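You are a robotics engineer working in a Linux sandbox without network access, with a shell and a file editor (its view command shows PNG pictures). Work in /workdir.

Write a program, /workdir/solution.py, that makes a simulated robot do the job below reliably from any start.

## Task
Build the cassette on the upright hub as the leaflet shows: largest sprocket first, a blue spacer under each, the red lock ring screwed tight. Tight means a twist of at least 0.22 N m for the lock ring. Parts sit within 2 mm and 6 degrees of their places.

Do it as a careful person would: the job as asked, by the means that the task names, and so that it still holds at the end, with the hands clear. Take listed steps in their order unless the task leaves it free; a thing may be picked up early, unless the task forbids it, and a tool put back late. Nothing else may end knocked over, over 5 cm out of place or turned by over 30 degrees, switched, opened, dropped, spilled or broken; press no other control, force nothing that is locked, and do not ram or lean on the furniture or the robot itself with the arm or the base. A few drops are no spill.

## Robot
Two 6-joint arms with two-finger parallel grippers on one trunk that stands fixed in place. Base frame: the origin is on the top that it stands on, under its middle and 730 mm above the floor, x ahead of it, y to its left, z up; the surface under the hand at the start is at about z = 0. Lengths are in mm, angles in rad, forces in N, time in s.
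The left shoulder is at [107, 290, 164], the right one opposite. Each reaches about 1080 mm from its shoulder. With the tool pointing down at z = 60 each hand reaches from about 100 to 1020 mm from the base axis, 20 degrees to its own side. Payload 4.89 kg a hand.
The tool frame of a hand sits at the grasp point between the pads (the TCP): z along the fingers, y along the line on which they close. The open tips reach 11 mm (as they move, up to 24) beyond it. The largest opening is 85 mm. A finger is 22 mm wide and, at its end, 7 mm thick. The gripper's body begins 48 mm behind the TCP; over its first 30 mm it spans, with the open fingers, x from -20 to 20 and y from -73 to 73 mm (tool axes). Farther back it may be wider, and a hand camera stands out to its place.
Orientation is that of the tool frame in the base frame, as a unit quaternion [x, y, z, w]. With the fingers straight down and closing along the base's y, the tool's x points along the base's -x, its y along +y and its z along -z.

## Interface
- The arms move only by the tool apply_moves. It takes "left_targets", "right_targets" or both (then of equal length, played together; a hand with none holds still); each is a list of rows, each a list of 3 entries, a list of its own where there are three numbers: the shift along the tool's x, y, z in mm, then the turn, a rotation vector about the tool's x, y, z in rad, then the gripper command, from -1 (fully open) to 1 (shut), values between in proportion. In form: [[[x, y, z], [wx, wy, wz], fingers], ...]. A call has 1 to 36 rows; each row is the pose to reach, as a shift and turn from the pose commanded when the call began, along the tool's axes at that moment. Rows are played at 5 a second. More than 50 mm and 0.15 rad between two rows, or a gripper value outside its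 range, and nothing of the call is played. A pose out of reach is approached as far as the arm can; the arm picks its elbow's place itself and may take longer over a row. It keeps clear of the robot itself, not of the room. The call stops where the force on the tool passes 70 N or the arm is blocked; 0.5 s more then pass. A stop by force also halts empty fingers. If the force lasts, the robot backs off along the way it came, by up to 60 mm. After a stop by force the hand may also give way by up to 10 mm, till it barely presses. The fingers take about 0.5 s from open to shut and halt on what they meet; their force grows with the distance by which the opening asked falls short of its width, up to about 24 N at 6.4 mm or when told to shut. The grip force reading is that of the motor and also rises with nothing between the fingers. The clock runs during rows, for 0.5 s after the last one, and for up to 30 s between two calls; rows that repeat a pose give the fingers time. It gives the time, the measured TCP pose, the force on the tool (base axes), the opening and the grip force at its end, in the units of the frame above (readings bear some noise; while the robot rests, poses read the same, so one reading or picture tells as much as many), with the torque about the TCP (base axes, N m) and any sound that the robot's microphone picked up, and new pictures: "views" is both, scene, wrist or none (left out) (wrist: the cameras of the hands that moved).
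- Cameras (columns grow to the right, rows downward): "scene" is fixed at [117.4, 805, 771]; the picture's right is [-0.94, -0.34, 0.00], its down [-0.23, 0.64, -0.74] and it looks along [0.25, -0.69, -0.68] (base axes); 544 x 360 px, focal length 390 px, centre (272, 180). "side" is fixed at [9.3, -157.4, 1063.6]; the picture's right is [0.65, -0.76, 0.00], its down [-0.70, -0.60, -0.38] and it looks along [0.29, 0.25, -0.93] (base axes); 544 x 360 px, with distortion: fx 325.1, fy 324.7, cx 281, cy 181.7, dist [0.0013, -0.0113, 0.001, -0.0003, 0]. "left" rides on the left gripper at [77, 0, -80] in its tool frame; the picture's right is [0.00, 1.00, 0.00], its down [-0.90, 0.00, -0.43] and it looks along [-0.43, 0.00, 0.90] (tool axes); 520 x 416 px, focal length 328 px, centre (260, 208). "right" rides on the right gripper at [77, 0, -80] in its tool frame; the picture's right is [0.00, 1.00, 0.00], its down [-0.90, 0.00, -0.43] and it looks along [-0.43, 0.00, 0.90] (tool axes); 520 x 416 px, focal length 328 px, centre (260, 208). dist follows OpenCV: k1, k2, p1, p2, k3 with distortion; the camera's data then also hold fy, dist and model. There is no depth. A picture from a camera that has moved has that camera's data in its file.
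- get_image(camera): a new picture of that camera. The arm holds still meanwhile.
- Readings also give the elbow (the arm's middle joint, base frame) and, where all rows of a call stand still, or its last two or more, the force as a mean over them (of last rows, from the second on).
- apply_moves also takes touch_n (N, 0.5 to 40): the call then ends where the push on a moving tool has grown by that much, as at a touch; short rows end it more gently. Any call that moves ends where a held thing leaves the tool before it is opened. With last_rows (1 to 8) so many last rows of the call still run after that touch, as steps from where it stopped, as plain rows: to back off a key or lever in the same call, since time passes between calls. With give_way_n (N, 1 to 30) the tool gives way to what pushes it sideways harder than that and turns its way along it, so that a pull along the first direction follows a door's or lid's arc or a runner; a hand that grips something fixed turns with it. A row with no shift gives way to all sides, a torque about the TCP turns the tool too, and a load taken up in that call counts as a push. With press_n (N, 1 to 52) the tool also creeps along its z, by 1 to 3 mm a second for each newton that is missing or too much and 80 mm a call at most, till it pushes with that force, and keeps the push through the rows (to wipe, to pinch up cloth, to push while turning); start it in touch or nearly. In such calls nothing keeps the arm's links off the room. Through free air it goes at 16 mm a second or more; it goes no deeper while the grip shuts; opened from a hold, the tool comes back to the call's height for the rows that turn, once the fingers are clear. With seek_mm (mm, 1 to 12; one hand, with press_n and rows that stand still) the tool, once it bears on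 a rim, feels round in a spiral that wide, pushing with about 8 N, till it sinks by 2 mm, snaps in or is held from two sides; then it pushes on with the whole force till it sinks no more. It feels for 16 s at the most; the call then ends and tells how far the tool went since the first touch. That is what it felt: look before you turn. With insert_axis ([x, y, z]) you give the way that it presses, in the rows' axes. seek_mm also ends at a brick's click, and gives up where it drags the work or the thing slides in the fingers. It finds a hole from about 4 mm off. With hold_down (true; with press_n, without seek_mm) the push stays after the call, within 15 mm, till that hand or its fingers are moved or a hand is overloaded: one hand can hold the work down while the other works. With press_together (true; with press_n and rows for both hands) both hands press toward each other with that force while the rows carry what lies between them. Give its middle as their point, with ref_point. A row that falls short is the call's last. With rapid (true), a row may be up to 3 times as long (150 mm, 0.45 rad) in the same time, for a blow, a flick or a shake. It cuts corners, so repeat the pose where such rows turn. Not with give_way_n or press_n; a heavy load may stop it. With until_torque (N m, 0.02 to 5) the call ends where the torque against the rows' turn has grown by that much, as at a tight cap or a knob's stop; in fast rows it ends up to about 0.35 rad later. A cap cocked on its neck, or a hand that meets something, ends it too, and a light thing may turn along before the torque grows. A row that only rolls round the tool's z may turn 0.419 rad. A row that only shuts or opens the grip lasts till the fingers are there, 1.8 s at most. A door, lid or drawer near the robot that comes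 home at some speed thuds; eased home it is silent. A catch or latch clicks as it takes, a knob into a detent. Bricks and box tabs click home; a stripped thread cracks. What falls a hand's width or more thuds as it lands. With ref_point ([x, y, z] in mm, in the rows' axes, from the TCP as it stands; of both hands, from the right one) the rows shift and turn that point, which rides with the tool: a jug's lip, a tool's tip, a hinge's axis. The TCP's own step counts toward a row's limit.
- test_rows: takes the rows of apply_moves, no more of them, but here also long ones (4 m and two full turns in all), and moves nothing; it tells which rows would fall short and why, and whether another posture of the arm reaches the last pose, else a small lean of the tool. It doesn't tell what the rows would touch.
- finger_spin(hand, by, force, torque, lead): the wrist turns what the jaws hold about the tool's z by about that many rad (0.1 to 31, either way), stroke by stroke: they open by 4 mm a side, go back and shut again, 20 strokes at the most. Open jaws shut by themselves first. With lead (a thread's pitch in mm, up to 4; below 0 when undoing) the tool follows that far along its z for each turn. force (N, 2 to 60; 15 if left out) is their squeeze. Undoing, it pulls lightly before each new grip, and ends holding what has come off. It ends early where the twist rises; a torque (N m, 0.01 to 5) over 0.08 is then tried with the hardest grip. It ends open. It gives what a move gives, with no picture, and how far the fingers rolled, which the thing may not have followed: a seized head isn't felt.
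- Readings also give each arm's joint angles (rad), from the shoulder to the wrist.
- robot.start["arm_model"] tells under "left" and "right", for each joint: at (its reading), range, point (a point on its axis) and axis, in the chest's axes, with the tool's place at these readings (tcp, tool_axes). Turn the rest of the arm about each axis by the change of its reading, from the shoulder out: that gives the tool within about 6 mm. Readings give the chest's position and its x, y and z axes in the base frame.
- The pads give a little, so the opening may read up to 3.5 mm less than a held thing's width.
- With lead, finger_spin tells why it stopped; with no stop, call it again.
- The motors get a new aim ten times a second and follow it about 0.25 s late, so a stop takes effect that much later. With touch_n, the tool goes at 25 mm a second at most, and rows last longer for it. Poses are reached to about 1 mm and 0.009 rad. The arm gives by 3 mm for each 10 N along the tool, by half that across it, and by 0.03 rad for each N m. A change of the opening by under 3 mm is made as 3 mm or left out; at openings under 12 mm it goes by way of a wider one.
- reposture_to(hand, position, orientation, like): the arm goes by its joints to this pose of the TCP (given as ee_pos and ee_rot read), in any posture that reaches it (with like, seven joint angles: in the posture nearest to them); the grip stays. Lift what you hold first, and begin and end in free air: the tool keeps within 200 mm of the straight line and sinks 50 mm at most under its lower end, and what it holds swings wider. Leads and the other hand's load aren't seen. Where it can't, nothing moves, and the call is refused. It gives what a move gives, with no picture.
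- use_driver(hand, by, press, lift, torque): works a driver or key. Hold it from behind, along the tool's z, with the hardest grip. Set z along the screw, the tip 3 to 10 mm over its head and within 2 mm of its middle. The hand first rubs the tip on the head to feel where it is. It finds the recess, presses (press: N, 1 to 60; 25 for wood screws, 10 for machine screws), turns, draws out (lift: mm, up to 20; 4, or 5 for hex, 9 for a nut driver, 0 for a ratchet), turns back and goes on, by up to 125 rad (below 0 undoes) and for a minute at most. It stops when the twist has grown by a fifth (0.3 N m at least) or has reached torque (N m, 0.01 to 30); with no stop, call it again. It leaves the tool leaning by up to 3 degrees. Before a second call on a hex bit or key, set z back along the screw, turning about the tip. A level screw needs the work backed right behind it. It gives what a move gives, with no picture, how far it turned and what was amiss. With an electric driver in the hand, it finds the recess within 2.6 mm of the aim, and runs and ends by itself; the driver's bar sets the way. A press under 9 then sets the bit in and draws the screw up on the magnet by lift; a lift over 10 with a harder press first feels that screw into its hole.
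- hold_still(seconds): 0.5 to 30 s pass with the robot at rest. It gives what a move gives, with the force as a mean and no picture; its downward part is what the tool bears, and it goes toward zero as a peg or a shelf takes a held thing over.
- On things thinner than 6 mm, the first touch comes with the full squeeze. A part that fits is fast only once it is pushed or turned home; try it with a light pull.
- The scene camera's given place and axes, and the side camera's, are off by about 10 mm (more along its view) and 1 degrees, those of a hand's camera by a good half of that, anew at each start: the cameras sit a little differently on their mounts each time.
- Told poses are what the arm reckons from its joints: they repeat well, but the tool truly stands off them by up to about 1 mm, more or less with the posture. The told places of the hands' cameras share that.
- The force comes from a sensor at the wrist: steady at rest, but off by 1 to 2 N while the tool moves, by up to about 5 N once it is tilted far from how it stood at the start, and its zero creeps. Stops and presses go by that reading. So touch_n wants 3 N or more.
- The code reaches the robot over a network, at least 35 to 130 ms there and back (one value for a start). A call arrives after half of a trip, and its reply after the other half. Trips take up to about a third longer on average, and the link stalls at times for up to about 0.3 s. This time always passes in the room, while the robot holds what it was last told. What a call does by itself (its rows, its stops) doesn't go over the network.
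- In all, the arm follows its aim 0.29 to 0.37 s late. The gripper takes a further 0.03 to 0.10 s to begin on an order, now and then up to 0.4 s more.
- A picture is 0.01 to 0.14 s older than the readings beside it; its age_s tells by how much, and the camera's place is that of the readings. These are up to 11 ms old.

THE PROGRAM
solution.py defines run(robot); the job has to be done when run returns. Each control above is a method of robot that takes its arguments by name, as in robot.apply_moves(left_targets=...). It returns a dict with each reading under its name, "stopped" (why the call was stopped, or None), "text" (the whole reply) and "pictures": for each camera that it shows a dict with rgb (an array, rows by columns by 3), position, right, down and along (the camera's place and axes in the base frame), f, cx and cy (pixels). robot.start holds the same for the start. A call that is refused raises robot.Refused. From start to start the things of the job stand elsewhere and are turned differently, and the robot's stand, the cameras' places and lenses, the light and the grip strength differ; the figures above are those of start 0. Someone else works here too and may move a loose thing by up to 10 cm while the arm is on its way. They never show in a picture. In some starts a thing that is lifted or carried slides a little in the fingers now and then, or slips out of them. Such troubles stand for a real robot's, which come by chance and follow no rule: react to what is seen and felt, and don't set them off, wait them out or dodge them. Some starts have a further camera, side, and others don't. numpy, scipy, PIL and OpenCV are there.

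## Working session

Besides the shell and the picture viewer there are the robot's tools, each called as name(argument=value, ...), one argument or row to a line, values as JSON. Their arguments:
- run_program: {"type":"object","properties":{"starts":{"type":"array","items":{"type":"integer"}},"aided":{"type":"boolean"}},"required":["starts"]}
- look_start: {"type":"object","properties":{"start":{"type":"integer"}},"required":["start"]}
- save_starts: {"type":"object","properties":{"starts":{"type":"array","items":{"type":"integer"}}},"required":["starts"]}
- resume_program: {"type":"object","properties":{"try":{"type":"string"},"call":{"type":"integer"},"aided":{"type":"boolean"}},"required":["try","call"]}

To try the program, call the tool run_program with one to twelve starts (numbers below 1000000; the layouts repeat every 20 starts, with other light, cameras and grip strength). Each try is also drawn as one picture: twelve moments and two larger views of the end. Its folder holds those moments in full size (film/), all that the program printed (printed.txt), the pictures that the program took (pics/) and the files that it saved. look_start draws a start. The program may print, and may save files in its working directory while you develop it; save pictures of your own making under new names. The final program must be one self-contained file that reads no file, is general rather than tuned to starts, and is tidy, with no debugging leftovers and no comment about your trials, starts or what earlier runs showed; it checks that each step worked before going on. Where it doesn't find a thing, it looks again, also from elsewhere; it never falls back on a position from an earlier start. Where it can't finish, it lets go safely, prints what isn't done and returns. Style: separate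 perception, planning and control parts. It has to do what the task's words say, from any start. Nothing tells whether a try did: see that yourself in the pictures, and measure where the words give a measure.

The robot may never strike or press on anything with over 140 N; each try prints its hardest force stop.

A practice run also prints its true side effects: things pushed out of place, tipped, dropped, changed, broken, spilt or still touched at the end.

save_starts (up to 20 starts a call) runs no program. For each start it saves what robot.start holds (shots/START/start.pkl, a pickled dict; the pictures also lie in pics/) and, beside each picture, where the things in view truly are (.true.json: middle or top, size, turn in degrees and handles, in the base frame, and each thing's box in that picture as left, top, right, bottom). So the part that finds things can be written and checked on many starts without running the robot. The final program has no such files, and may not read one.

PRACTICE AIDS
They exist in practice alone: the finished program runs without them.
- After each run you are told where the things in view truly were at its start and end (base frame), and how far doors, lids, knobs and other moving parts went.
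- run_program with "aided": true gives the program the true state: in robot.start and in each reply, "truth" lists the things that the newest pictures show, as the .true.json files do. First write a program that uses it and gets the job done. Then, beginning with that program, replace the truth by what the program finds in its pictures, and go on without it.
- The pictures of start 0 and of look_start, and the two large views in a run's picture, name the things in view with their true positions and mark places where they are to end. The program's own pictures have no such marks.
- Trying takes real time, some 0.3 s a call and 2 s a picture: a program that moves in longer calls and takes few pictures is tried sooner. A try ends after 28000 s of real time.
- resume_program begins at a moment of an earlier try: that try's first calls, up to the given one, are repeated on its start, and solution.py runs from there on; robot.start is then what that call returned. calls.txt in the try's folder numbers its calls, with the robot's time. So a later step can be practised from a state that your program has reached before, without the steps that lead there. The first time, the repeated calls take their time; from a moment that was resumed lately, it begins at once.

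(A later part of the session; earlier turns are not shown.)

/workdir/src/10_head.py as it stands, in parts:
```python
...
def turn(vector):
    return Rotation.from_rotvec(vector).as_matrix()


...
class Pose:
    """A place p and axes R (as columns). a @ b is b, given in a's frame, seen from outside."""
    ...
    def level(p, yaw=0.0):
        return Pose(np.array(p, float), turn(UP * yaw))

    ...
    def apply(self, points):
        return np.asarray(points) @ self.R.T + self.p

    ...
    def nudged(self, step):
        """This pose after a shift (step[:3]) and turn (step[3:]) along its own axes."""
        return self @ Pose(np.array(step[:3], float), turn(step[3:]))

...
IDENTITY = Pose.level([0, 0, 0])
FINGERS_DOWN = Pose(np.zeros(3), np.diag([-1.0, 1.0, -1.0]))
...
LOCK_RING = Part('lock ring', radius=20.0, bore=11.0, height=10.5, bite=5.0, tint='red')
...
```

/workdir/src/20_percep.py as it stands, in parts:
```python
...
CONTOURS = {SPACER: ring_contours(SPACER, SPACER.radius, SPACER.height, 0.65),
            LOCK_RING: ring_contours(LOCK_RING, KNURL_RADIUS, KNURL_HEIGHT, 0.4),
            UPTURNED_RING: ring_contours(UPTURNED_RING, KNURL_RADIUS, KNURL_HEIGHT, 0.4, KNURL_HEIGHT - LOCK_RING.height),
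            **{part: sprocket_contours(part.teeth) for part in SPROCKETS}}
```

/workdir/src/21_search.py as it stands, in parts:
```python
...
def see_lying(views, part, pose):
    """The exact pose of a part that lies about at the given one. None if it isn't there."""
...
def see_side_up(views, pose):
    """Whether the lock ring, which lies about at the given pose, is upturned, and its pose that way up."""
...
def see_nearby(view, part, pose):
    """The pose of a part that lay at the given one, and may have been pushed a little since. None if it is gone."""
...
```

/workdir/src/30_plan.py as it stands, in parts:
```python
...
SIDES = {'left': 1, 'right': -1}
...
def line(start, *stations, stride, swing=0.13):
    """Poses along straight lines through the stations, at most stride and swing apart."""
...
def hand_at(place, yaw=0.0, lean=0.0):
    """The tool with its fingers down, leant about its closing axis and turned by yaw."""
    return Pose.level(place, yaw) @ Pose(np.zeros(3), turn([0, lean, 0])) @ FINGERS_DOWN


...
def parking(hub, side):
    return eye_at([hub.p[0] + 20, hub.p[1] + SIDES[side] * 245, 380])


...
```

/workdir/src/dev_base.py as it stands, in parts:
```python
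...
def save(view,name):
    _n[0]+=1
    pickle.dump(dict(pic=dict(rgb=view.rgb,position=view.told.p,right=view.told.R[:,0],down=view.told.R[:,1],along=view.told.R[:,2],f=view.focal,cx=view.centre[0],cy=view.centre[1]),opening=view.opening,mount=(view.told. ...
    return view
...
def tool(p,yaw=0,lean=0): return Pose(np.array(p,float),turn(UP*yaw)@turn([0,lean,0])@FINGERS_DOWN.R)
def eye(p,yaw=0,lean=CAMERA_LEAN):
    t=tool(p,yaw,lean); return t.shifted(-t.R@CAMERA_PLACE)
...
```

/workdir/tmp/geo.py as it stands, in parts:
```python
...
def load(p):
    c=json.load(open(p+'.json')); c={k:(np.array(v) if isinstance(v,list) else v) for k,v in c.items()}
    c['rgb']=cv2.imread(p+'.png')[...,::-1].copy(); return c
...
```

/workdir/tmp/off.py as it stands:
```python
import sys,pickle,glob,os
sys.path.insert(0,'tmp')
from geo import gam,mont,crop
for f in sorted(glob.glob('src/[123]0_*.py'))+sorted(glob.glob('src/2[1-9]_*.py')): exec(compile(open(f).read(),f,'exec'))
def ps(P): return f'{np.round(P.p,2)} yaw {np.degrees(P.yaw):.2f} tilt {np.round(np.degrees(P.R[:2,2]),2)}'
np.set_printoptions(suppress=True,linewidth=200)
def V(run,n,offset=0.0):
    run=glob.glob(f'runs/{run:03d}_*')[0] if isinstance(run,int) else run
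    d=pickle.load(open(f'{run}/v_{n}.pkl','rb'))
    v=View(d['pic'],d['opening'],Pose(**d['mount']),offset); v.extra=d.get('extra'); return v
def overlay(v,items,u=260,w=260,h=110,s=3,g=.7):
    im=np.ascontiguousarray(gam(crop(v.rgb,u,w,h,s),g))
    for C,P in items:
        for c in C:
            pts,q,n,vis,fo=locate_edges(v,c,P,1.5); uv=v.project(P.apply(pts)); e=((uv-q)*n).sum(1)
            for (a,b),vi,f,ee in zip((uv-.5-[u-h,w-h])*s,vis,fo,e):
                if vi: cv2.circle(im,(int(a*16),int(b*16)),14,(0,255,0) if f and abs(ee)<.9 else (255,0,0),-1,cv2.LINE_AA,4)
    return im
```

run_program(
  starts=[30,28],
)

```text
start 30: the program ran to its end; ended at 153 s after 89 calls; force stops 0; side effects: none; picture: runs/040_start30/film.png
truly, at the start (base frame, mm): cassette spacer middle [220.0, 235.0, 26.0], turned -90.0 degrees; eighteen tooth sprocket middle [417.0, -40.0, 25.0], turned -90.0 degrees; cassette spacer middle [220.0, 325.0, 26.0], turned -90.0 degrees; seventeen tooth sprocket middle [213.0, -145.0, 25.0], turned -73.0 degrees; cassette spacer middle [220.0, 415.0, 26.0], turned -90.0 degrees; sixteen tooth sprocket middle [417.0, -250.0, 25.0], turned -56.0 degrees; cassette spacer middle [315.0, 235.0, 26.0], turned -90.0 degrees; fifteen tooth sprocket middle [315.0, -145.0, 25.0], turned -39.0 degrees; cassette spacer middle [315.0, 325.0, 26.0], turned -90.0 degrees; fourteen tooth sprocket middle [417.0, -145.0, 25.0], turned -22.0 degrees; cassette spacer middle [315.0, 415.0, 26.0], turned -90.0 degrees; thirteen tooth sprocket middle [213.0, -40.0, 25.0], turned -5.0 degrees; cassette spacer middle [410.0, 235.0, 26.0], turned -90.0 degrees; twelve tooth sprocket middle [315.0, -250.0, 25.0], turned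 12.0 degrees; cassette spacer middle [410.0, 325.0, 26.0], turned -90.0 degrees; eleven tooth sprocket middle [315.0, -40.0, 25.0], turned 29.0 degrees
truly, at the end (base frame, mm): cassette spacer middle [220.0, 235.0, 26.0], turned -90.0 degrees; eighteen tooth sprocket middle [417.0, -40.0, 25.0], turned -90.0 degrees; cassette spacer middle [220.0, 325.0, 26.0], turned -90.0 degrees; seventeen tooth sprocket middle [213.0, -145.0, 25.0], turned -73.0 degrees; cassette spacer middle [220.0, 415.0, 26.0], turned -90.0 degrees; sixteen tooth sprocket middle [417.0, -250.0, 25.0], turned -56.0 degrees; cassette spacer middle [315.0, 235.0, 26.0], turned -90.0 degrees; fifteen tooth sprocket middle [315.0, -145.0, 25.0], turned -39.0 degrees; cassette spacer middle [315.0, 325.0, 26.0], turned -90.0 degrees; fourteen tooth sprocket middle [417.0, -145.0, 25.0], turned -22.0 degrees; cassette spacer middle [315.0, 415.0, 26.0], turned -90.0 degrees; thirteen tooth sprocket middle [213.0, -40.0, 25.0], turned -5.0 degrees; cassette spacer middle [410.0, 235.0, 26.0], turned -90.0 degrees; twelve tooth sprocket middle [315.0, -250.0, 25.0], turned 12.0 degrees; cassette spacer middle [410.0, 325.0, 26.0], turned -90.0 degrees; eleven tooth sprocket middle [315.0, -40.0, 25.0], turned 29.0 degrees
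Not done (the right hand did not get through (out of reach)): not on the hub: lock ring; the lock ring is not known to be tight.

start 28: the program ran to its end; ended at 107 s after 73 calls; force stops 0; side effects: none; picture: runs/040_start28/film.png
truly, at the start (base frame, mm): cassette spacer middle [270.0, 185.0, 26.0], turned -90.0 degrees; eighteen tooth sprocket middle [467.0, -90.0, 25.0], turned -90.0 degrees; cassette spacer middle [270.0, 275.0, 26.0], turned -90.0 degrees; seventeen tooth sprocket middle [263.0, -195.0, 25.0], turned -73.0 degrees; cassette spacer middle [270.0, 365.0, 26.0], turned -90.0 degrees; sixteen tooth sprocket middle [467.0, -300.0, 25.0], turned -56.0 degrees; cassette spacer middle [365.0, 185.0, 26.0], turned -90.0 degrees; fifteen tooth sprocket middle [365.0, -195.0, 25.0], turned -39.0 degrees; cassette spacer middle [365.0, 275.0, 26.0], turned -90.0 degrees; fourteen tooth sprocket middle [467.0, -195.0, 25.0], turned -22.0 degrees; cassette spacer middle [365.0, 365.0, 26.0], turned -90.0 degrees; thirteen tooth sprocket middle [263.0, -90.0, 25.0], turned -5.0 degrees; cassette spacer middle [460.0, 185.0, 26.0], turned -90.0 degrees; twelve tooth sprocket middle [365.0, -300.0, 25.0], turned 12.0 degrees; cassette spacer middle [460.0, 275.0, 26.0], turned -90.0 degrees; eleven tooth sprocket middle [365.0, -90.0, 25.0], turned 29.0 degrees
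truly, at the end (base frame, mm): cassette spacer middle [270.0, 185.0, 26.0], turned -90.0 degrees; eighteen tooth sprocket middle [467.0, -90.0, 25.0], turned -90.0 degrees; cassette spacer middle [270.0, 275.0, 26.0], turned -90.0 degrees; seventeen tooth sprocket middle [263.0, -195.0, 25.0], turned -73.0 degrees; cassette spacer middle [270.0, 365.0, 26.0], turned -90.0 degrees; sixteen tooth sprocket middle [467.0, -300.0, 25.0], turned -56.0 degrees; cassette spacer middle [365.0, 185.0, 26.0], turned -90.0 degrees; fifteen tooth sprocket middle [365.0, -195.0, 25.0], turned -39.0 degrees; cassette spacer middle [365.0, 275.0, 26.0], turned -90.0 degrees; fourteen tooth sprocket middle [467.0, -195.0, 25.0], turned -22.0 degrees; cassette spacer middle [365.0, 365.0, 26.0], turned -90.0 degrees; thirteen tooth sprocket middle [263.0, -90.0, 25.0], turned -5.0 degrees; cassette spacer middle [460.0, 185.0, 26.0], turned -90.0 degrees; twelve tooth sprocket middle [365.0, -300.0, 25.0], turned 12.0 degrees; cassette spacer middle [460.0, 275.0, 26.0], turned -90.0 degrees; eleven tooth sprocket middle [365.0, -90.0, 25.0], turned 29.0 degrees
Not done (the lock ring is not where it was): not on the hub: lock ring; the lock ring is not known to be tight.
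```

```bash
cd /workdir; for s in 30 28; do tail -n +8 runs/040_start$s/trace.txt | cut -c1-200; done; sed -n '/def fetch/,/def approach/p' src/50_job.py
```

```text
[78 #0 v17] survey left False lo[318 465  23] sp[314 415  28] sp[315 325  28] sp[315 235  26] sp[220 325  26] sp[220 235  26] sp[220 415  27] sp[411 326  27] sp[411 236  27]
[98 #16 v18] side up 0.98 0.85
[107 #16 v19] side up 0.96 0.66
[107 #16 v19] pick lock ring [318.1, 465.3, 20.6] y-0.3 t[0.0, 0.0] hand 45 0.0
[112 #16 v19] grip 39.6 bite 5.3 [ 0.2 -0.5  0.3] [ 0.3 -0.4  0.1]
[115 #16 v19] reach left True
[115 #16 v19] reach right True
[125 #16 v19] stop right [370.5, -44.1, 328.8] y0.2 t[0.7, -57.3] [ 0.2  2.4 -3.3] None
[74 #0 v17] survey left False lo[440 429  22] sp[364 366  28] sp[364 276  27] sp[269 185  26] sp[270 276  27] sp[364 185  27] sp[270 365  28] sp[460 186  26] sp[460 276  26]
[92 #16 v18] side up 1.0 0.83
[100 #16 v19] side up 0.52 0.43
    def fetch(self):
        """Pick up a part of the present kind. Where the fingers miss it, they try at another angle."""
        pose = self.look_for_part()
        arms = sorted(self.arms.values(), key=lambda arm: arm.side != self.side_of(pose))
        for _ in range(12):
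            tool = self.choose_grip(pose, arms)
            self.rise()
            self.arm.asked = FULL_OPENING
            self.arm.move(overhead(tool, self.hub))
            pose, tool = self.close_in(pose)
            if self.grasp(pose, tool):
                return
            print(f'The fingers missed the {self.part.name}.')
            self.let_go()
        raise Trouble(f'the fingers keep missing the {self.part.name}')

    def close_in(self, pose):
        """Measure the part from above and again from close by. Returns its pose and the tool's pose to grip it."""
        views = [self.arm.look()]
        pose = see_nearby(views[0], self.part, pose)
        for _ in range(4):
            if pose and self.part in (LOCK_RING, UPTURNED_RING):
                self.upturned, pose = see_side_up(views, pose)
            pose = pose and see_lying(views, self.part, pose)
            if pose is None:
                break
            tool = self.choose_grip(pose, [self.arm])
            if len(views) > 1 and np.linalg.norm(self.arm.aim.step_to(tool)[3:]) < 0.3:
                return pose, tool
            self.approach(pose, tool)
            views = [views[0], self.arm.look()]
        raise Trouble(f'the {self.part.name} is not where it was')

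    def approach(self, pose, tool):
```

```bash
cd /workdir && cat > tmp/ik.py <<'E'
trace=lambda *a:None
exec(open('tmp/off.py').read())
d=pickle.load(open('shots/0/start.pkl','rb')); M=d['arm_model']; chest=np.array(d['chest position'])
def joints(side): 
    m=M[side]; return m['joints'] if 'joints' in m else m
if __name__=='__main__':
    print(str(M['right'])[:1500])
E
python tmp/ik.py; cat > tmp/c28.py <<'E'
trace=lambda *a:print(*a)
exec(open('tmp/off.py').read())
a,b=V('runs/040_start28',18),V('runs/040_start28',19)
p=see_nearby(a,LOCK_RING,Pose.level([440,429,22])); print(ps(p))
u,p=see_side_up([a],p); print(ps(p)); p=see_lying([a],LOCK_RING,p); print(ps(p)); print(ps(b.tool@FINGERS_DOWN))
print(ps(see_lying([b],LOCK_RING,Pose.level([441,429,21]))))
E
python tmp/c28.py
```

```text
{'at': [0.23614, 0.16197, 0.0, 1.41005, 1.57132, 1.57097, 0.23597], 'range': [[-2.96706, 2.96706], [-1.65806, 1.95477], [0.0, 0.0], [0.03491, 2.86234], [-1.15192, 4.76475], [-2.96706, 2.96706], [-3.05433, 3.05433]], 'point': [[60.0, -420.0, 0.0], [27.7, -285.8, 0.0], [27.7, -285.8, 0.0], [125.0, -397.2, 419.5], [506.1, -305.5, 419.0], [476.4, -182.0, 419.0], [573.6, -158.6, 318.9]], 'axis': [[0.0, 0.0, 1.0], [-0.2339, 0.9723, 0.0], [0.0, 0.0, 0.0], [-0.2339, 0.9723, 0.0], [0.2339, -0.9723, 0.0], [-0.9723, -0.2339, 0.0008], [-0.0007, -0.0003, -1.0]], 'slides': [False, False, False, False, False, False, False], 'tcp': [573.5, -158.7, 176.9], 'tool_axes': [[-1.0, -0.0001, 0.0007], [-0.0001, 1.0, -0.0003], [-0.0007, -0.0003, -1.0]]}
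[441.26 428.94  21.09] yaw 0.00 tilt [0. 0.]
side up 1.0 0.83
[441.29 429.    20.9 ] yaw 0.12 tilt [-0.36  0.78]
[441.29 428.94  20.99] yaw 0.13 tilt [0. 0.]
[441.36 429.17  62.33] yaw 0.14 tilt [ 0.14 -0.09]Traceback (most recent call last):
  File "/workdir/tmp/c28.py", line 6, in <module>
    print(ps(see_lying([b],LOCK_RING,Pose.level([441,429,21]))))
          ~~^^^^^^^^^^^^^^^^^^^^^^^^^^^^^^^^^^^^^^^^^^^^^^^^^^^
  File "<string>", line 5, in ps
AttributeError: 'NoneType' object has no attribute 'p'
```

```bash
cd /workdir && cat > tmp/c28.py <<'E'
trace=lambda *a:print(*a)
exec(open('tmp/off.py').read())
from PIL import Image
a,b=V('runs/040_start28',18),V('runs/040_start28',19)
P=Pose.level([441.3,429,21])
Image.fromarray(np.hstack([overlay(v,[(CONTOURS[LOCK_RING],P)],260,208,205,1) for v in (a,b)])).save('tmp/o.png')
E
python tmp/c28.py; tail -9 runs/040_start28/calls.txt | tr '\n' ';'
```

```text
65 92.5 s get_image;66 93.2 s test_rows;67 94.1 s apply_moves;68 100.1 s apply_moves;69 100.2 s get_image;70 102.3 s apply_moves;71 103.4 s apply_moves;72 105.5 s apply_moves;73 107.2 s apply_moves;
```

View /workdir/tmp/o.png

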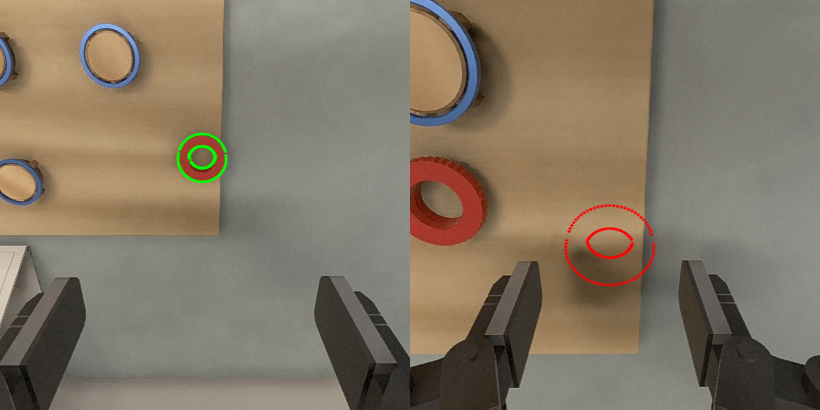

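```bash
cd /workdir && cat > tmp/ik.py <<'E'
trace=lambda *a:None
exec(open('tmp/off.py').read())
d=pickle.load(open('shots/0/start.pkl','rb')); M=d['arm_model']; chest=np.array(d['chest position'])
def fk(side,q):
    m=M[side]; T=IDENTITY; pts=[]; axs=[]
    for k in (0,1,3,4,5,6):
        a,p=np.array(m['axis'][k]),np.array(m['point'][k])+chest; pts.append(T.apply(p)); axs.append(T.R@a)
        R=turn(a*(q[k]-m['at'][k])); T=T@Pose(p-R@p,R)
    return T@Pose(np.array(m['tcp'])+chest,Rotation.from_matrix(np.array(m['tool_axes']).T).as_matrix()),np.array(pts),np.array(axs)
def ik(side,q,goal):
    q=q.copy()
    for _ in range(8):
        T,pts,axs=fk(side,q); e=np.r_[(goal.p-T.p)/300,Rotation.from_matrix(goal.R@T.R.T).as_rotvec()]
        if np.linalg.norm(e)<2e-3: return q,pts
        J=np.c_[np.cross(axs,T.p-pts)/300,axs].T; q[[0,1,3,4,5,6]]+=J.T@np.linalg.solve(J@J.T+1e-4*np.eye(6),e)
    return None,None
def path(side,q,stations):
    out=[]; P=[]
    for pose in line(fk(side,q)[0],*stations,stride=70,swing=.25):
        q,pts=ik(side,q,pose)
        if q is None: return None
        out.append(q); P.append(pts)
    return np.array(out),np.array(P)
def rate(side,r):
    if r is None: return -9,0,0
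    q,P=r; lo,hi=np.array(M[side]['range']).T; m=np.minimum(q-lo,hi-q)[:,[0,1,3,4,5,6]].min()
    return round(min(np.abs(np.sin(q[:,5])).min(),m,np.abs(np.sin(q[:,3])).min()),2),round(P[:,3:,0].max()),round(P[:,3:,2].min())
if __name__=='__main__':
  hub=Pose.level([335,95,133]); Q={s:path(s,np.array(M[s]['at']),[parking(hub,s)])[0][-1] for s in SIDES}
  res=[]
  for x,y,z,h,e in product((260,330,400),(-60,20,100),(330,450),(-.5,-.25,0,.25,.5),(-.4,0,.4)):
    F=Pose.level([x,y,z],h); rr=[]
    for s,sg in SIDES.items():
        t=F@Pose(np.zeros(3),turn([-sg*np.pi/2+e,0,0]))@FINGERS_DOWN
        rr.append(rate(s,path(s,Q[s],[t.nudged([0,0,-100,0,0,0]),t,hand_at(t.p)])))
        if rr[-1][0]<.2: break
    if len(rr)==2: res.append((min(rr[0][0],rr[1][0]),(x,y,z,h,e),rr))
  for r in sorted(res,reverse=True)[:16]: print(r)
E
time OMP_NUM_THREADS=1 python tmp/ik.py | sed 's/np.float64//g'
```

```text
((0.51), (260, 100, 450, -0.5, -0.4), [((0.51), 462, 356), ((0.65), 406, 442)])
((0.49), (400, 100, 450, -0.5, 0), [((0.52), 564, 424), ((0.49), 433, 350)])
((0.49), (330, 100, 450, -0.5, -0.4), [((0.49), 534, 356), ((0.69), 417, 442)])
((0.47), (400, 100, 450, -0.5, -0.4), [((0.47), 606, 356), ((0.75), 429, 442)])
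((0.47), (400, 100, 330, -0.5, -0.4), [((0.47), 606, 236), ((0.5), 429, 334)])
((0.43), (330, 100, 330, -0.5, -0.4), [((0.49), 534, 236), ((0.43), 417, 333)])
((0.41), (330, 100, 450, -0.5, 0), [((0.53), 494, 424), ((0.41), 424, 350)])
((0.41), (260, 100, 450, -0.25, -0.4), [((0.41), 437, 356), ((0.65), 413, 441)])
((0.4), (400, -60, 450, 0.5, 0), [((0.4), 433, 350), ((0.45), 564, 424)])
((0.39), (400, -60, 450, 0.5, 0.4), [((0.68), 429, 442), ((0.39), 610, 356)])
((0.39), (400, -60, 330, 0.5, 0.4), [((0.43), 429, 335), ((0.39), 610, 236)])
((0.39), (330, -60, 450, 0.5, 0.4), [((0.64), 417, 442), ((0.39), 539, 356)])
((0.39), (260, -60, 450, 0.5, 0.4), [((0.6), 413, 437), ((0.39), 468, 356)])
((0.38), (330, 100, 450, -0.25, 0), [((0.39), 443, 426), ((0.38), 428, 350)])
((0.38), (260, 100, 330, -0.5, -0.4), [((0.51), 462, 236), ((0.38), 406, 332)])
((0.37), (260, 100, 330, -0.25, -0.4), [((0.41), 437, 235), ((0.37), 413, 335)])
real	0m6.445s
user	0m6.326s
sys	0m0.099s
```

```bash
cd /workdir; ls; cat build.sh; wc -l src/*
```

```text
__pycache__
build.sh
old
pics
runs
shots
solution.py
src
src_old1
start0
tmp
#!/bin/bash
cd /workdir
if [ "$1" = final ]; then cat src/10_head.py src/20_percep.py src/21_search.py src/30_plan.py src/40_arm.py src/50_job.py | grep -v '# DEV' > solution.py
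else cat src/10_head.py src/20_percep.py src/21_search.py src/30_plan.py src/40_arm.py src/50_job.py src/90_dev.py $1 > solution.py; fi
python -m py_compile solution.py
  161 src/10_head.py
  215 src/20_percep.py
  247 src/21_search.py
  189 src/30_plan.py
  103 src/40_arm.py
  478 src/50_job.py
   17 src/90_dev.py
   52 src/dev1.py
   25 src/dev10.py
   22 src/dev11.py
   10 src/dev12.py
   27 src/dev13.py
   15 src/dev14.py
   27 src/dev2.py
   52 src/dev3.py
   27 src/dev4.py
   53 src/dev5.py
   15 src/dev6.py
   36 src/dev7.py
   17 src/dev8.py
   28 src/dev9.py
   26 src/dev_base.py
   13 src/st17.py
   13 src/st26.py
   13 src/st30.py
 1881 total
```

```bash
cd /workdir; cat src/10_head.py src/30_plan.py
```

```text
"""Build a bicycle cassette on an upright hub with two arms.

Lengths are in mm and angles in rad, in the robot's base frame unless a name says otherwise.
The file has three parts: perception (pictures to poses), planning (poses to grasps and
paths) and control (arms, and the steps of the job with their checks).
"""
from dataclasses import dataclass
from itertools import product
from operator import itemgetter

import cv2
import numpy as np
from scipy.ndimage import gaussian_filter, map_coordinates, maximum_filter
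from scipy.signal import fftconvolve
from scipy.spatial.transform import Rotation

# Heights of the work place.
BOARD_TOP = 12.0
POST_SEAT = 24.0

# The hub. Its origin is the middle of its upper rim, and its x axis runs through a spline.
HUB_HEIGHT = 120.8
PLATE_HALF, PLATE_THICKNESS = (75.0, 50.0), 12.0
FLANGE_RADIUS, FLANGE_LEVEL = 29.8, -48.1
AXLE_RADIUS, AXLE_LEVEL = 6.1, 5.6
TIP_RADIUS, TIP_LEVEL = 5.1, 7.1
RIM_RADIUS = 15.35
SPLINES, SPLINE_TOP, STACK_BASE = 9, -2.5, -37.0
THREAD_START, THREAD_PITCH = 3.0, 1.0

# The sprockets. A tooth's outline is given about the pitch circle, from gap to tip.
# A sprocket's x axis runs through a notch of its bore and a gap between its teeth.
CHAIN_PITCH = 12.7
TOOTH_OUTLINE = (-3.78, -3.65, -3.35, -2.6, -1.47, -0.3, 0.72, 1.97, 2.47, 2.77, 2.95)
BORE_RADIUS, NOTCH_RADIUS, NOTCH_WIDTH = 16.35, 17.45, np.radians(17.3)

# The lock ring: its knurled head, and the twist in N m that it is given (0.22 is the least).
KNURL_RADIUS, KNURL_HEIGHT = 19.55, 5.7
TIGHT = 0.33

# The gripper, in its tool frame.
FULL_OPENING = 85.3
CAMERA_PLACE = np.array([77.0, 0.0, -80.0])
CAMERA_LEAN = 0.444
STIFFNESS, SIDE_STIFFNESS = 3.3, 6.7

UP = np.array([0.0, 0.0, 1.0])


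class Trouble(Exception):
    """A step cannot be completed."""


class BadGrip(Trouble):
    """A part has shifted so far in the fingers that it has to be gripped anew."""


class BadStack(Trouble):
    """Something is amiss under the lock ring, so that this has to come off again."""


def turn(vector):
    return Rotation.from_rotvec(vector).as_matrix()


def wrap(angle, period=2 * np.pi):
    return (angle + period / 2) % period - period / 2


def heading(angle):
    """Level unit vectors at the given angles."""
    angle = np.asarray(angle, float)
    return np.stack([np.cos(angle), np.sin(angle), np.zeros_like(angle)], -1)


@dataclass(frozen=True)
class Pose:
    """A place p and axes R (as columns). a @ b is b, given in a's frame, seen from outside."""
    p: np.ndarray
    R: np.ndarray

    @staticmethod
    def level(p, yaw=0.0):
        return Pose(np.array(p, float), turn(UP * yaw))

    def __matmul__(self, other):
        return Pose(self.p + self.R @ other.p, self.R @ other.R)

    def inverse(self):
        return Pose(-self.R.T @ self.p, self.R.T)

    def apply(self, points):
        return np.asarray(points) @ self.R.T + self.p

    def shifted(self, shift):
        return Pose(self.p + shift, self.R)

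    def at_height(self, z):
        return Pose(np.array([self.p[0], self.p[1], z]), self.R)

    def nudged(self, step):
        """This pose after a shift (step[:3]) and turn (step[3:]) along its own axes."""
        return self @ Pose(np.array(step[:3], float), turn(step[3:]))

    def step_to(self, other):
        local = self.inverse() @ other
        return np.r_[local.p, Rotation.from_matrix(local.R).as_rotvec()]

    @property
    def yaw(self):
        return float(np.arctan2(self.R[1, 0] - self.R[0, 1], self.R[0, 0] + self.R[1, 1]))

    @property
    def tilt(self):
        return float(np.arccos(np.clip(self.R[2, 2], -1, 1)))


IDENTITY = Pose.level([0, 0, 0])
FINGERS_DOWN = Pose(np.zeros(3), np.diag([-1.0, 1.0, -1.0]))


def apart(one, other):
    """The level distance between two poses."""
    return float(np.linalg.norm((one.p - other.p)[:2]))


def tip_reach(opening):
    """How far the finger tips stand beyond the TCP: they swing on links as the jaws move."""
    return float(np.sqrt(57.15 ** 2 - (opening / 2 - 5) ** 2) - 32.7)


def pitch_radius(teeth):
    return CHAIN_PITCH / 2 / np.sin(np.pi / teeth)


@dataclass(frozen=True)
class Part:
    """A kind of part. Its origin is the middle of its top face; the finger tips go bite below that."""
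    name: str
    radius: float
    bore: float
    height: float
    bite: float
    tint: str = None
    teeth: int = 0

    @property
    def width(self):
        return 2 * self.radius


SPACER = Part('spacer', radius=20.45, bore=17.7, height=3.0, bite=4.5, tint='blue')
LOCK_RING = Part('lock ring', radius=20.0, bore=11.0, height=10.5, bite=5.0, tint='red')
UPTURNED_RING = Part('upturned lock ring', radius=20.0, bore=11.0, height=10.5, bite=10.0, tint='red')
SPROCKETS = [Part(f'{n}-tooth sprocket', radius=pitch_radius(n) + 1.9, bore=BORE_RADIUS, height=1.8, bite=4.2, teeth=n)
             for n in range(18, 10, -1)]

# The parts in their order, and how far above the hub's rim the underside of each is let go.
STACK = [part for sprocket in SPROCKETS for part in (SPACER, sprocket)] + [LOCK_RING]
SEATS = STACK_BASE + np.cumsum([0] + [part.height for part in STACK[:-1]])
STACK_TOP, SEATS[-1] = SEATS[-1], THREAD_START


# ======================================================================================
# Planning
# ======================================================================================

SIDES = {'left': 1, 'right': -1}
CROSSING = 62.0  # The TCP's height above the hub's rim while a hand moves across.


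def line(start, *stations, stride, swing=0.13):
    """Poses along straight lines through the stations, at most stride and swing apart."""
    poses = []
    for station in stations:
        step = start.step_to(station)
        count = int(np.ceil(max(np.linalg.norm(step[:3]) / stride, np.linalg.norm(step[3:]) / swing, 1)))
        poses += [start.nudged(step * (k + 1) / count) for k in range(count)]
        start = station
    return poses


def hand_at(place, yaw=0.0, lean=0.0):
    """The tool with its fingers down, leant about its closing axis and turned by yaw."""
    return Pose.level(place, yaw) @ Pose(np.zeros(3), turn([0, lean, 0])) @ FINGERS_DOWN


def hand_yaw(tool):
    return (tool @ FINGERS_DOWN).yaw


def by_the_front(start, stations):
    """The stations, with one more before each that is so far round that the short way could overwind the wrist."""
    for station in stations:
        turned = hand_yaw(station) - hand_yaw(start)
        if abs(turned) > 2.5:
            yield Pose((start.p + station.p) / 2, turn(UP * turned / 2) @ start.R)
        yield station
        start = station


def eye_at(place):
    """The tool pose that has the hand's camera at this place, looking straight down."""
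    tool = hand_at(place, lean=CAMERA_LEAN)
    return tool.shifted(-tool.R @ CAMERA_PLACE)


def hub_lookouts():
    """Tool poses from which to look for the hub, over the middle of the work place first."""
    return [eye_at([x, y, 400]) for x, y in ((370, 50), (370, -120), (370, 220), (450, 50), (290, 50))]


def mount_lookouts(hub):
    """Tool poses that show the hub from sides different enough to tell how the camera is mounted."""
    top = hub.p + UP * AXLE_LEVEL
    return [eye_at(top + UP * 150), hand_at(top + UP * 45, 1.2), hand_at(top + UP * 45, -1.2),
            hand_at(top + UP * 30), hand_at(top + [-30, 0, 90], lean=-0.25)]


def part_lookouts(hub, side, wide, attempt):
    """Tool poses from which to look for parts on one side of the hub; wide, all round the board as well.

    Each further attempt looks from somewhere a little different.
    """
    places = [(20, 130), (50, 270), (20, 400)]
    if wide:
        places = [(110, 0), (-50, 30), (-40, 170), (110, 190), (120, 420), (0, 420)]
    middle = hub.p + min(10 * attempt, 30) * heading(2.4 * attempt)
    return [eye_at([middle[0] + x, middle[1] + SIDES[side] * y, 380]) for x, y in places]


def parking(hub, side):
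    return eye_at([hub.p[0] + 20, hub.p[1] + SIDES[side] * 245, 380])


def obstacles(hub, posts, loose):
    """What stands on the board, as upright cylinders: rows of x, y, radius and top. posts are in the hub's frame."""
    ribs = heading(np.pi / 4 + np.arange(4) * np.pi / 2) * 20
    plate = hub.apply(list(product(np.linspace(-62, 62, 7), np.linspace(-37, 37, 5), [0])))
    return np.array([(*hub.p[:2], SPROCKETS[0].radius + 2, hub.p[2] + TIP_LEVEL)]
                    + [(*place[:2], 15, BOARD_TOP + PLATE_THICKNESS) for place in plate]
                    + [(*hub.apply(post)[:2], 18, POST_SEAT + 3) for post in posts]
                    + [(*hub.apply(post + rib)[:2], 3, POST_SEAT) for post in posts for rib in ribs]
                    + [(*pose.p[:2], part.radius, pose.p[2]) for part, pose in loose])


def clearance(tool, width, cylinders):
    """The least room between the cylinders or the board and a hand that closes on a thing of this width."""
    tip = tip_reach(width)
    fingers = [(x, side * (width / 2 + out), z) for x in (-11, -5, 0, 5, 11) for side in (-1, 1)
               for out, z in ((0, tip), (5, tip), (11, tip), (17, tip - 20))]
    body = list(product((-20, 20), np.linspace(-73, 73, 7), (-45, -80)))
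    body += product((45, 75, 102), (-45, -20, 0, 20, 45), (-58, -100))
    body += [42 * out + UP * z for out in heading(np.arange(12) * np.pi / 6) for z in (-80, -130)]
    points = tool.apply(fingers + body)
    aside = np.linalg.norm(points[:, None, :2] - cylinders[:, :2], axis=2) - cylinders[:, 2]
    room = np.maximum(aside, points[:, 2:] - cylinders[:, 3]).min()
    return min(room, points[len(fingers):, 2].min() - BOARD_TOP - 10)


def placing(part, held, hub):
    """The hub's frame, turned by as many splines as leave the part looking the same and the wrist least turned."""
    yaw = hand_yaw(hub @ held.inverse())
    return hub @ Pose.level([0, 0, 0], wrap(yaw, 2 * np.pi / np.gcd(part.teeth, SPLINES)) - yaw)


def grips(part, pose, hub, seat, cylinders, failed):
    """The tool's poses in the part's frame, best first.

    A good grip is clear of everything, has the jaws level and the wrist little turned both here and at the hub,
    and is unlike the tool poses that failed. It has a gap between a sprocket's teeth under a pad.
    The hand leans where it has to: near the robot, near the hub, and on a part that lies aslant.
    """
    # The top spacer has to get past the ends of the splines before the finger tips meet the sprocket under it.
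    bite = part.height + 0.4 if part is SPACER and seat > SPLINE_TOP - 4 else part.bite
    gaps = np.lcm(part.teeth, 2) if part.teeth else 24
    between = round(50 / gaps)
    first = np.pi / 2 if part.teeth else hub.yaw - pose.yaw

    def rated(step, lean):
        hold = hand_at(UP * -1.5, first + step * 2 * np.pi / gaps / between, lean)
        hold = hold.nudged([0, 0, bite - 1.5 - tip_reach(part.width), 0, 0, 0])
        tool, placed = pose @ hold, placing(part, hold.inverse(), hub) @ hold
        yaws = np.abs([hand_yaw(tool), hand_yaw(placed)])
        turned = np.hypot(*yaws) + 100 * (yaws.max() > 3) + 0.3 * (step % between > 0)
        aslant = 8 * abs(tool.R[2, 1]) + 4 * abs(lean) + 8 * max(np.pi - tool.tilt - 0.5, 0)
        cramped = 0.5 * max(2 - clearance(tool, part.width, cylinders), 0)
        repeated = sum(4 * (abs(tool.R[:, 1] @ other.R[:, 1]) > np.cos(0.07)) for other in failed)
        return turned + aslant + cramped + repeated, hold

    best = [rating for lean in (0, 0.22, 0.4, 0.55, -0.22, -0.4)
            for rating in sorted((rated(step, lean) for step in range(gaps * between)), key=itemgetter(0))[:6]]
    return [hold for _, hold in sorted(best, key=itemgetter(0))]


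def overhead(tool, hub):
    """The tool drawn back from a low pose, high enough to pass over the hub."""
    return tool.nudged([0, 0, -100, 0, 0, 0]).at_height(hub.p[2] + CROSSING)


def ring_hold(yaw=0.0):
    """The tool's pose in the lock ring's frame, with the fingers round its head and clear of what is under that."""
    return hand_at(UP * (tip_reach(LOCK_RING.width) - 4.3), yaw)


def handover(hub, side, held):
    """The tool poses in which one hand holds the upturned ring out level, and the other can take it from opposite."""
    ring = Pose.level([hub.p[0] + 35, hub.p[1], 330], SIDES[side] * np.pi / 2) @ Pose(np.zeros(3), turn([0, np.pi / 2, 0]))
    giving = ring @ Pose.level([0, 0, 0], -hand_yaw(held.inverse())) @ held.inverse()
    return giving, ring @ Pose(UP * -LOCK_RING.height, turn([np.pi, 0, 0])) @ ring_hold(SIDES[side] * np.pi / 2)


def overhang(part, held):
    """How far the corners of the finger tips stand below the held part."""
    corners = list(product((-11, 11), (-part.radius, part.radius), [tip_reach(part.width)]))
    return -held.inverse().apply(corners)[:, 2].min() - part.height


def is_seated(part, local, seat, slack=1.0):
    """Whether a part, given in the hub's frame, is in its place. slack widens the limits across and about the axle.

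    A spacer that is on the splines will go down with the next sprocket. The lock ring has to sit on its thread.
    """
    above, centred = local.p[2] - part.height - seat, apart(local, IDENTITY) < 1.3 * slack
    if part is SPACER:
        return centred and (above < 1.5 or local.p[2] < SPLINE_TOP + 0.5)
    if part is LOCK_RING:
        return centred and above < 1.5 and local.tilt < 0.09
    turned = abs(wrap(local.yaw, 2 * np.pi / np.gcd(part.teeth, SPLINES)))
    return centred and above < 1.2 and local.tilt < 0.05 and turned < 0.06 * slack


def free_spot(hub, cylinders):
    """The place on the board, on the robot's side of the hub, that is farthest from everything."""
    spots = hub.p + 120 * heading(np.linspace(np.pi / 2, 3 * np.pi / 2, 13))
    room = (np.linalg.norm(spots[:, None, :2] - cylinders[:, :2], axis=2) - cylinders[:, 2]).min(1)
    return np.r_[spots[room.argmax(), :2], BOARD_TOP]


def circling(frame, heights, radius, tilts=0.0):
    """Poses of a part that sinks through the heights while it circles and twists, and ends in the middle.

    One side of a tilted part gets past an edge first, and the circling then draws the rest after it.
    """
    poses = []
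    for k, (z, tilt) in enumerate(zip(heights, np.broadcast_to(tilts, len(heights)))):
        fade = min((len(heights) - 1 - k) / 4, 1)
        twist = turn(UP * 0.03 * np.sign(fade) * (-1) ** (k // 2))
        poses.append(Pose(frame.p + heading(k * np.pi / 3) * radius * fade + UP * z, turn([0, tilt, 0]) @ twist @ frame.R))
    return poses
```

```bash
cd /workdir; cat src/40_arm.py
```

```text
# ======================================================================================
# Control
# ======================================================================================

class Arm:
    """One arm. It keeps track of the commanded pose (aim), since rows are given relative to that."""

    def __init__(self, robot, side):
        self.robot, self.side = robot, side
        self.reading = robot.start
        self.mount, self.offsets = IDENTITY, []
        self.rim_height = BOARD_TOP + HUB_HEIGHT
        self.aim = self.pose
        self.asked = self.opening  # The fingers go to this opening during the next move.

    def _read(self, name):
        return self.reading[f'{self.side}_{name}']

    @property
    def pose(self):
        return Pose(np.array(self._read('ee_pos'), float), Rotation.from_quat(self._read('ee_rot')).as_matrix())

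    @property
    def opening(self):
        return float(self._read('grip_width'))

    @property
    def force(self):
        return np.array(self._read('force'), float)

    @property
    def twist(self):
        return float(self._read('wrist_torque')[2])

    def holds(self, part):
        return self.asked < part.width - 3 and -1.2 < self.opening - part.width < 2.5

    def look(self):
        """A new view. Its told place is off the arm's readings by one amount along the tool and one in the room."""
        picture = self.robot.get_image(camera=self.side)['pictures'][self.side]
        tool = View(picture, self.opening).tool
        self.offsets.append((np.c_[tool.R, np.eye(3)], tool.p - self.pose.p))
        terms, offsets = map(np.concatenate, zip(*self.offsets))
        amounts = np.linalg.solve(terms.T @ terms + 0.002 * np.eye(6), terms.T @ offsets)
        view = View(picture, self.opening, self.mount, terms[-3:] @ amounts)
        keep(view)  # DEV
        return view

    def _rows(self, poses):
        steps = [self.aim.step_to(pose) for pose in poses]
        fingers = float(np.clip(1 - 2 * self.asked / FULL_OPENING, -1, 1))
        return {f'{self.side}_targets': [[step[:3].tolist(), step[3:].tolist(), fingers] for step in steps]}

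    def can_reach(self, *stations):
        return 'fall short' not in self.robot.test_rows(**self._rows(by_the_front(self.aim, stations)))['text']

    def follow(self, poses, **options):
        """Play the poses as rows. Returns whether the last one was reached."""
        poses = line(self.aim, *poses, stride=45)
        for first in range(0, len(poses), 36):
            batch = poses[first:first + 36]
            self.reading = self.robot.apply_moves(**self._rows(batch), views='none', **options)
            self.aim = batch[-1]
            miss = self.aim.step_to(self.pose)
            if self.reading['stopped'] or np.linalg.norm(miss[:3]) > 12 or np.linalg.norm(miss[3:]) > 0.05:
                trace('stop', self.side, ps(self.pose @ FINGERS_DOWN), self.force, self.reading['stopped'])  # DEV
                self.aim = self.pose
                return False
            if np.linalg.norm(miss[:3]) > 2 + np.linalg.norm(self.force) / STIFFNESS:
                self.aim = self.pose.shifted(-self.force / [SIDE_STIFFNESS, SIDE_STIFFNESS, STIFFNESS])
        return True

    def try_move(self, *stations, stride=35.0, **options):
        return self.follow(line(self.aim, *by_the_front(self.aim, stations), stride=stride), **options)

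    def move(self, *stations, **options):
        if not self.try_move(*stations, **options):
            raise Trouble(f"the {self.side} hand did not get through ({self.reading['stopped'] or 'out of reach'})")

    def go_if_possible(self, pose):
        """Move to the pose if it is within reach, and return whether it is."""
        reachable = self.can_reach(pose)
        if reachable:
            self.move(pose)
        return reachable

    def set_opening(self, opening):
        self.asked = opening
        self.follow([self.aim] * 2)

    def spin(self, part, **options):
        """Turn the part stroke by stroke, then rise a little and unwind the wrist. Returns the reply's text."""
        wrist = self._read('joint angles')[-1]
        self.reading = self.robot.finger_spin(hand=self.side, **options)
        text, wound = self.reading['text'], self._read('joint angles')[-1] - wrist
        self.aim = self.pose
        self.asked = 0 if self.opening < part.width + 2.5 else part.width + 14
        lifted = self.aim.shifted(UP * 8)
        self.move(lifted, stride=4, touch_n=8)
        self.follow([lifted.nudged([0, 0, 0, 0, 0, wound * k / 3]) for k in (1, 2, 3)])
        return text
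```

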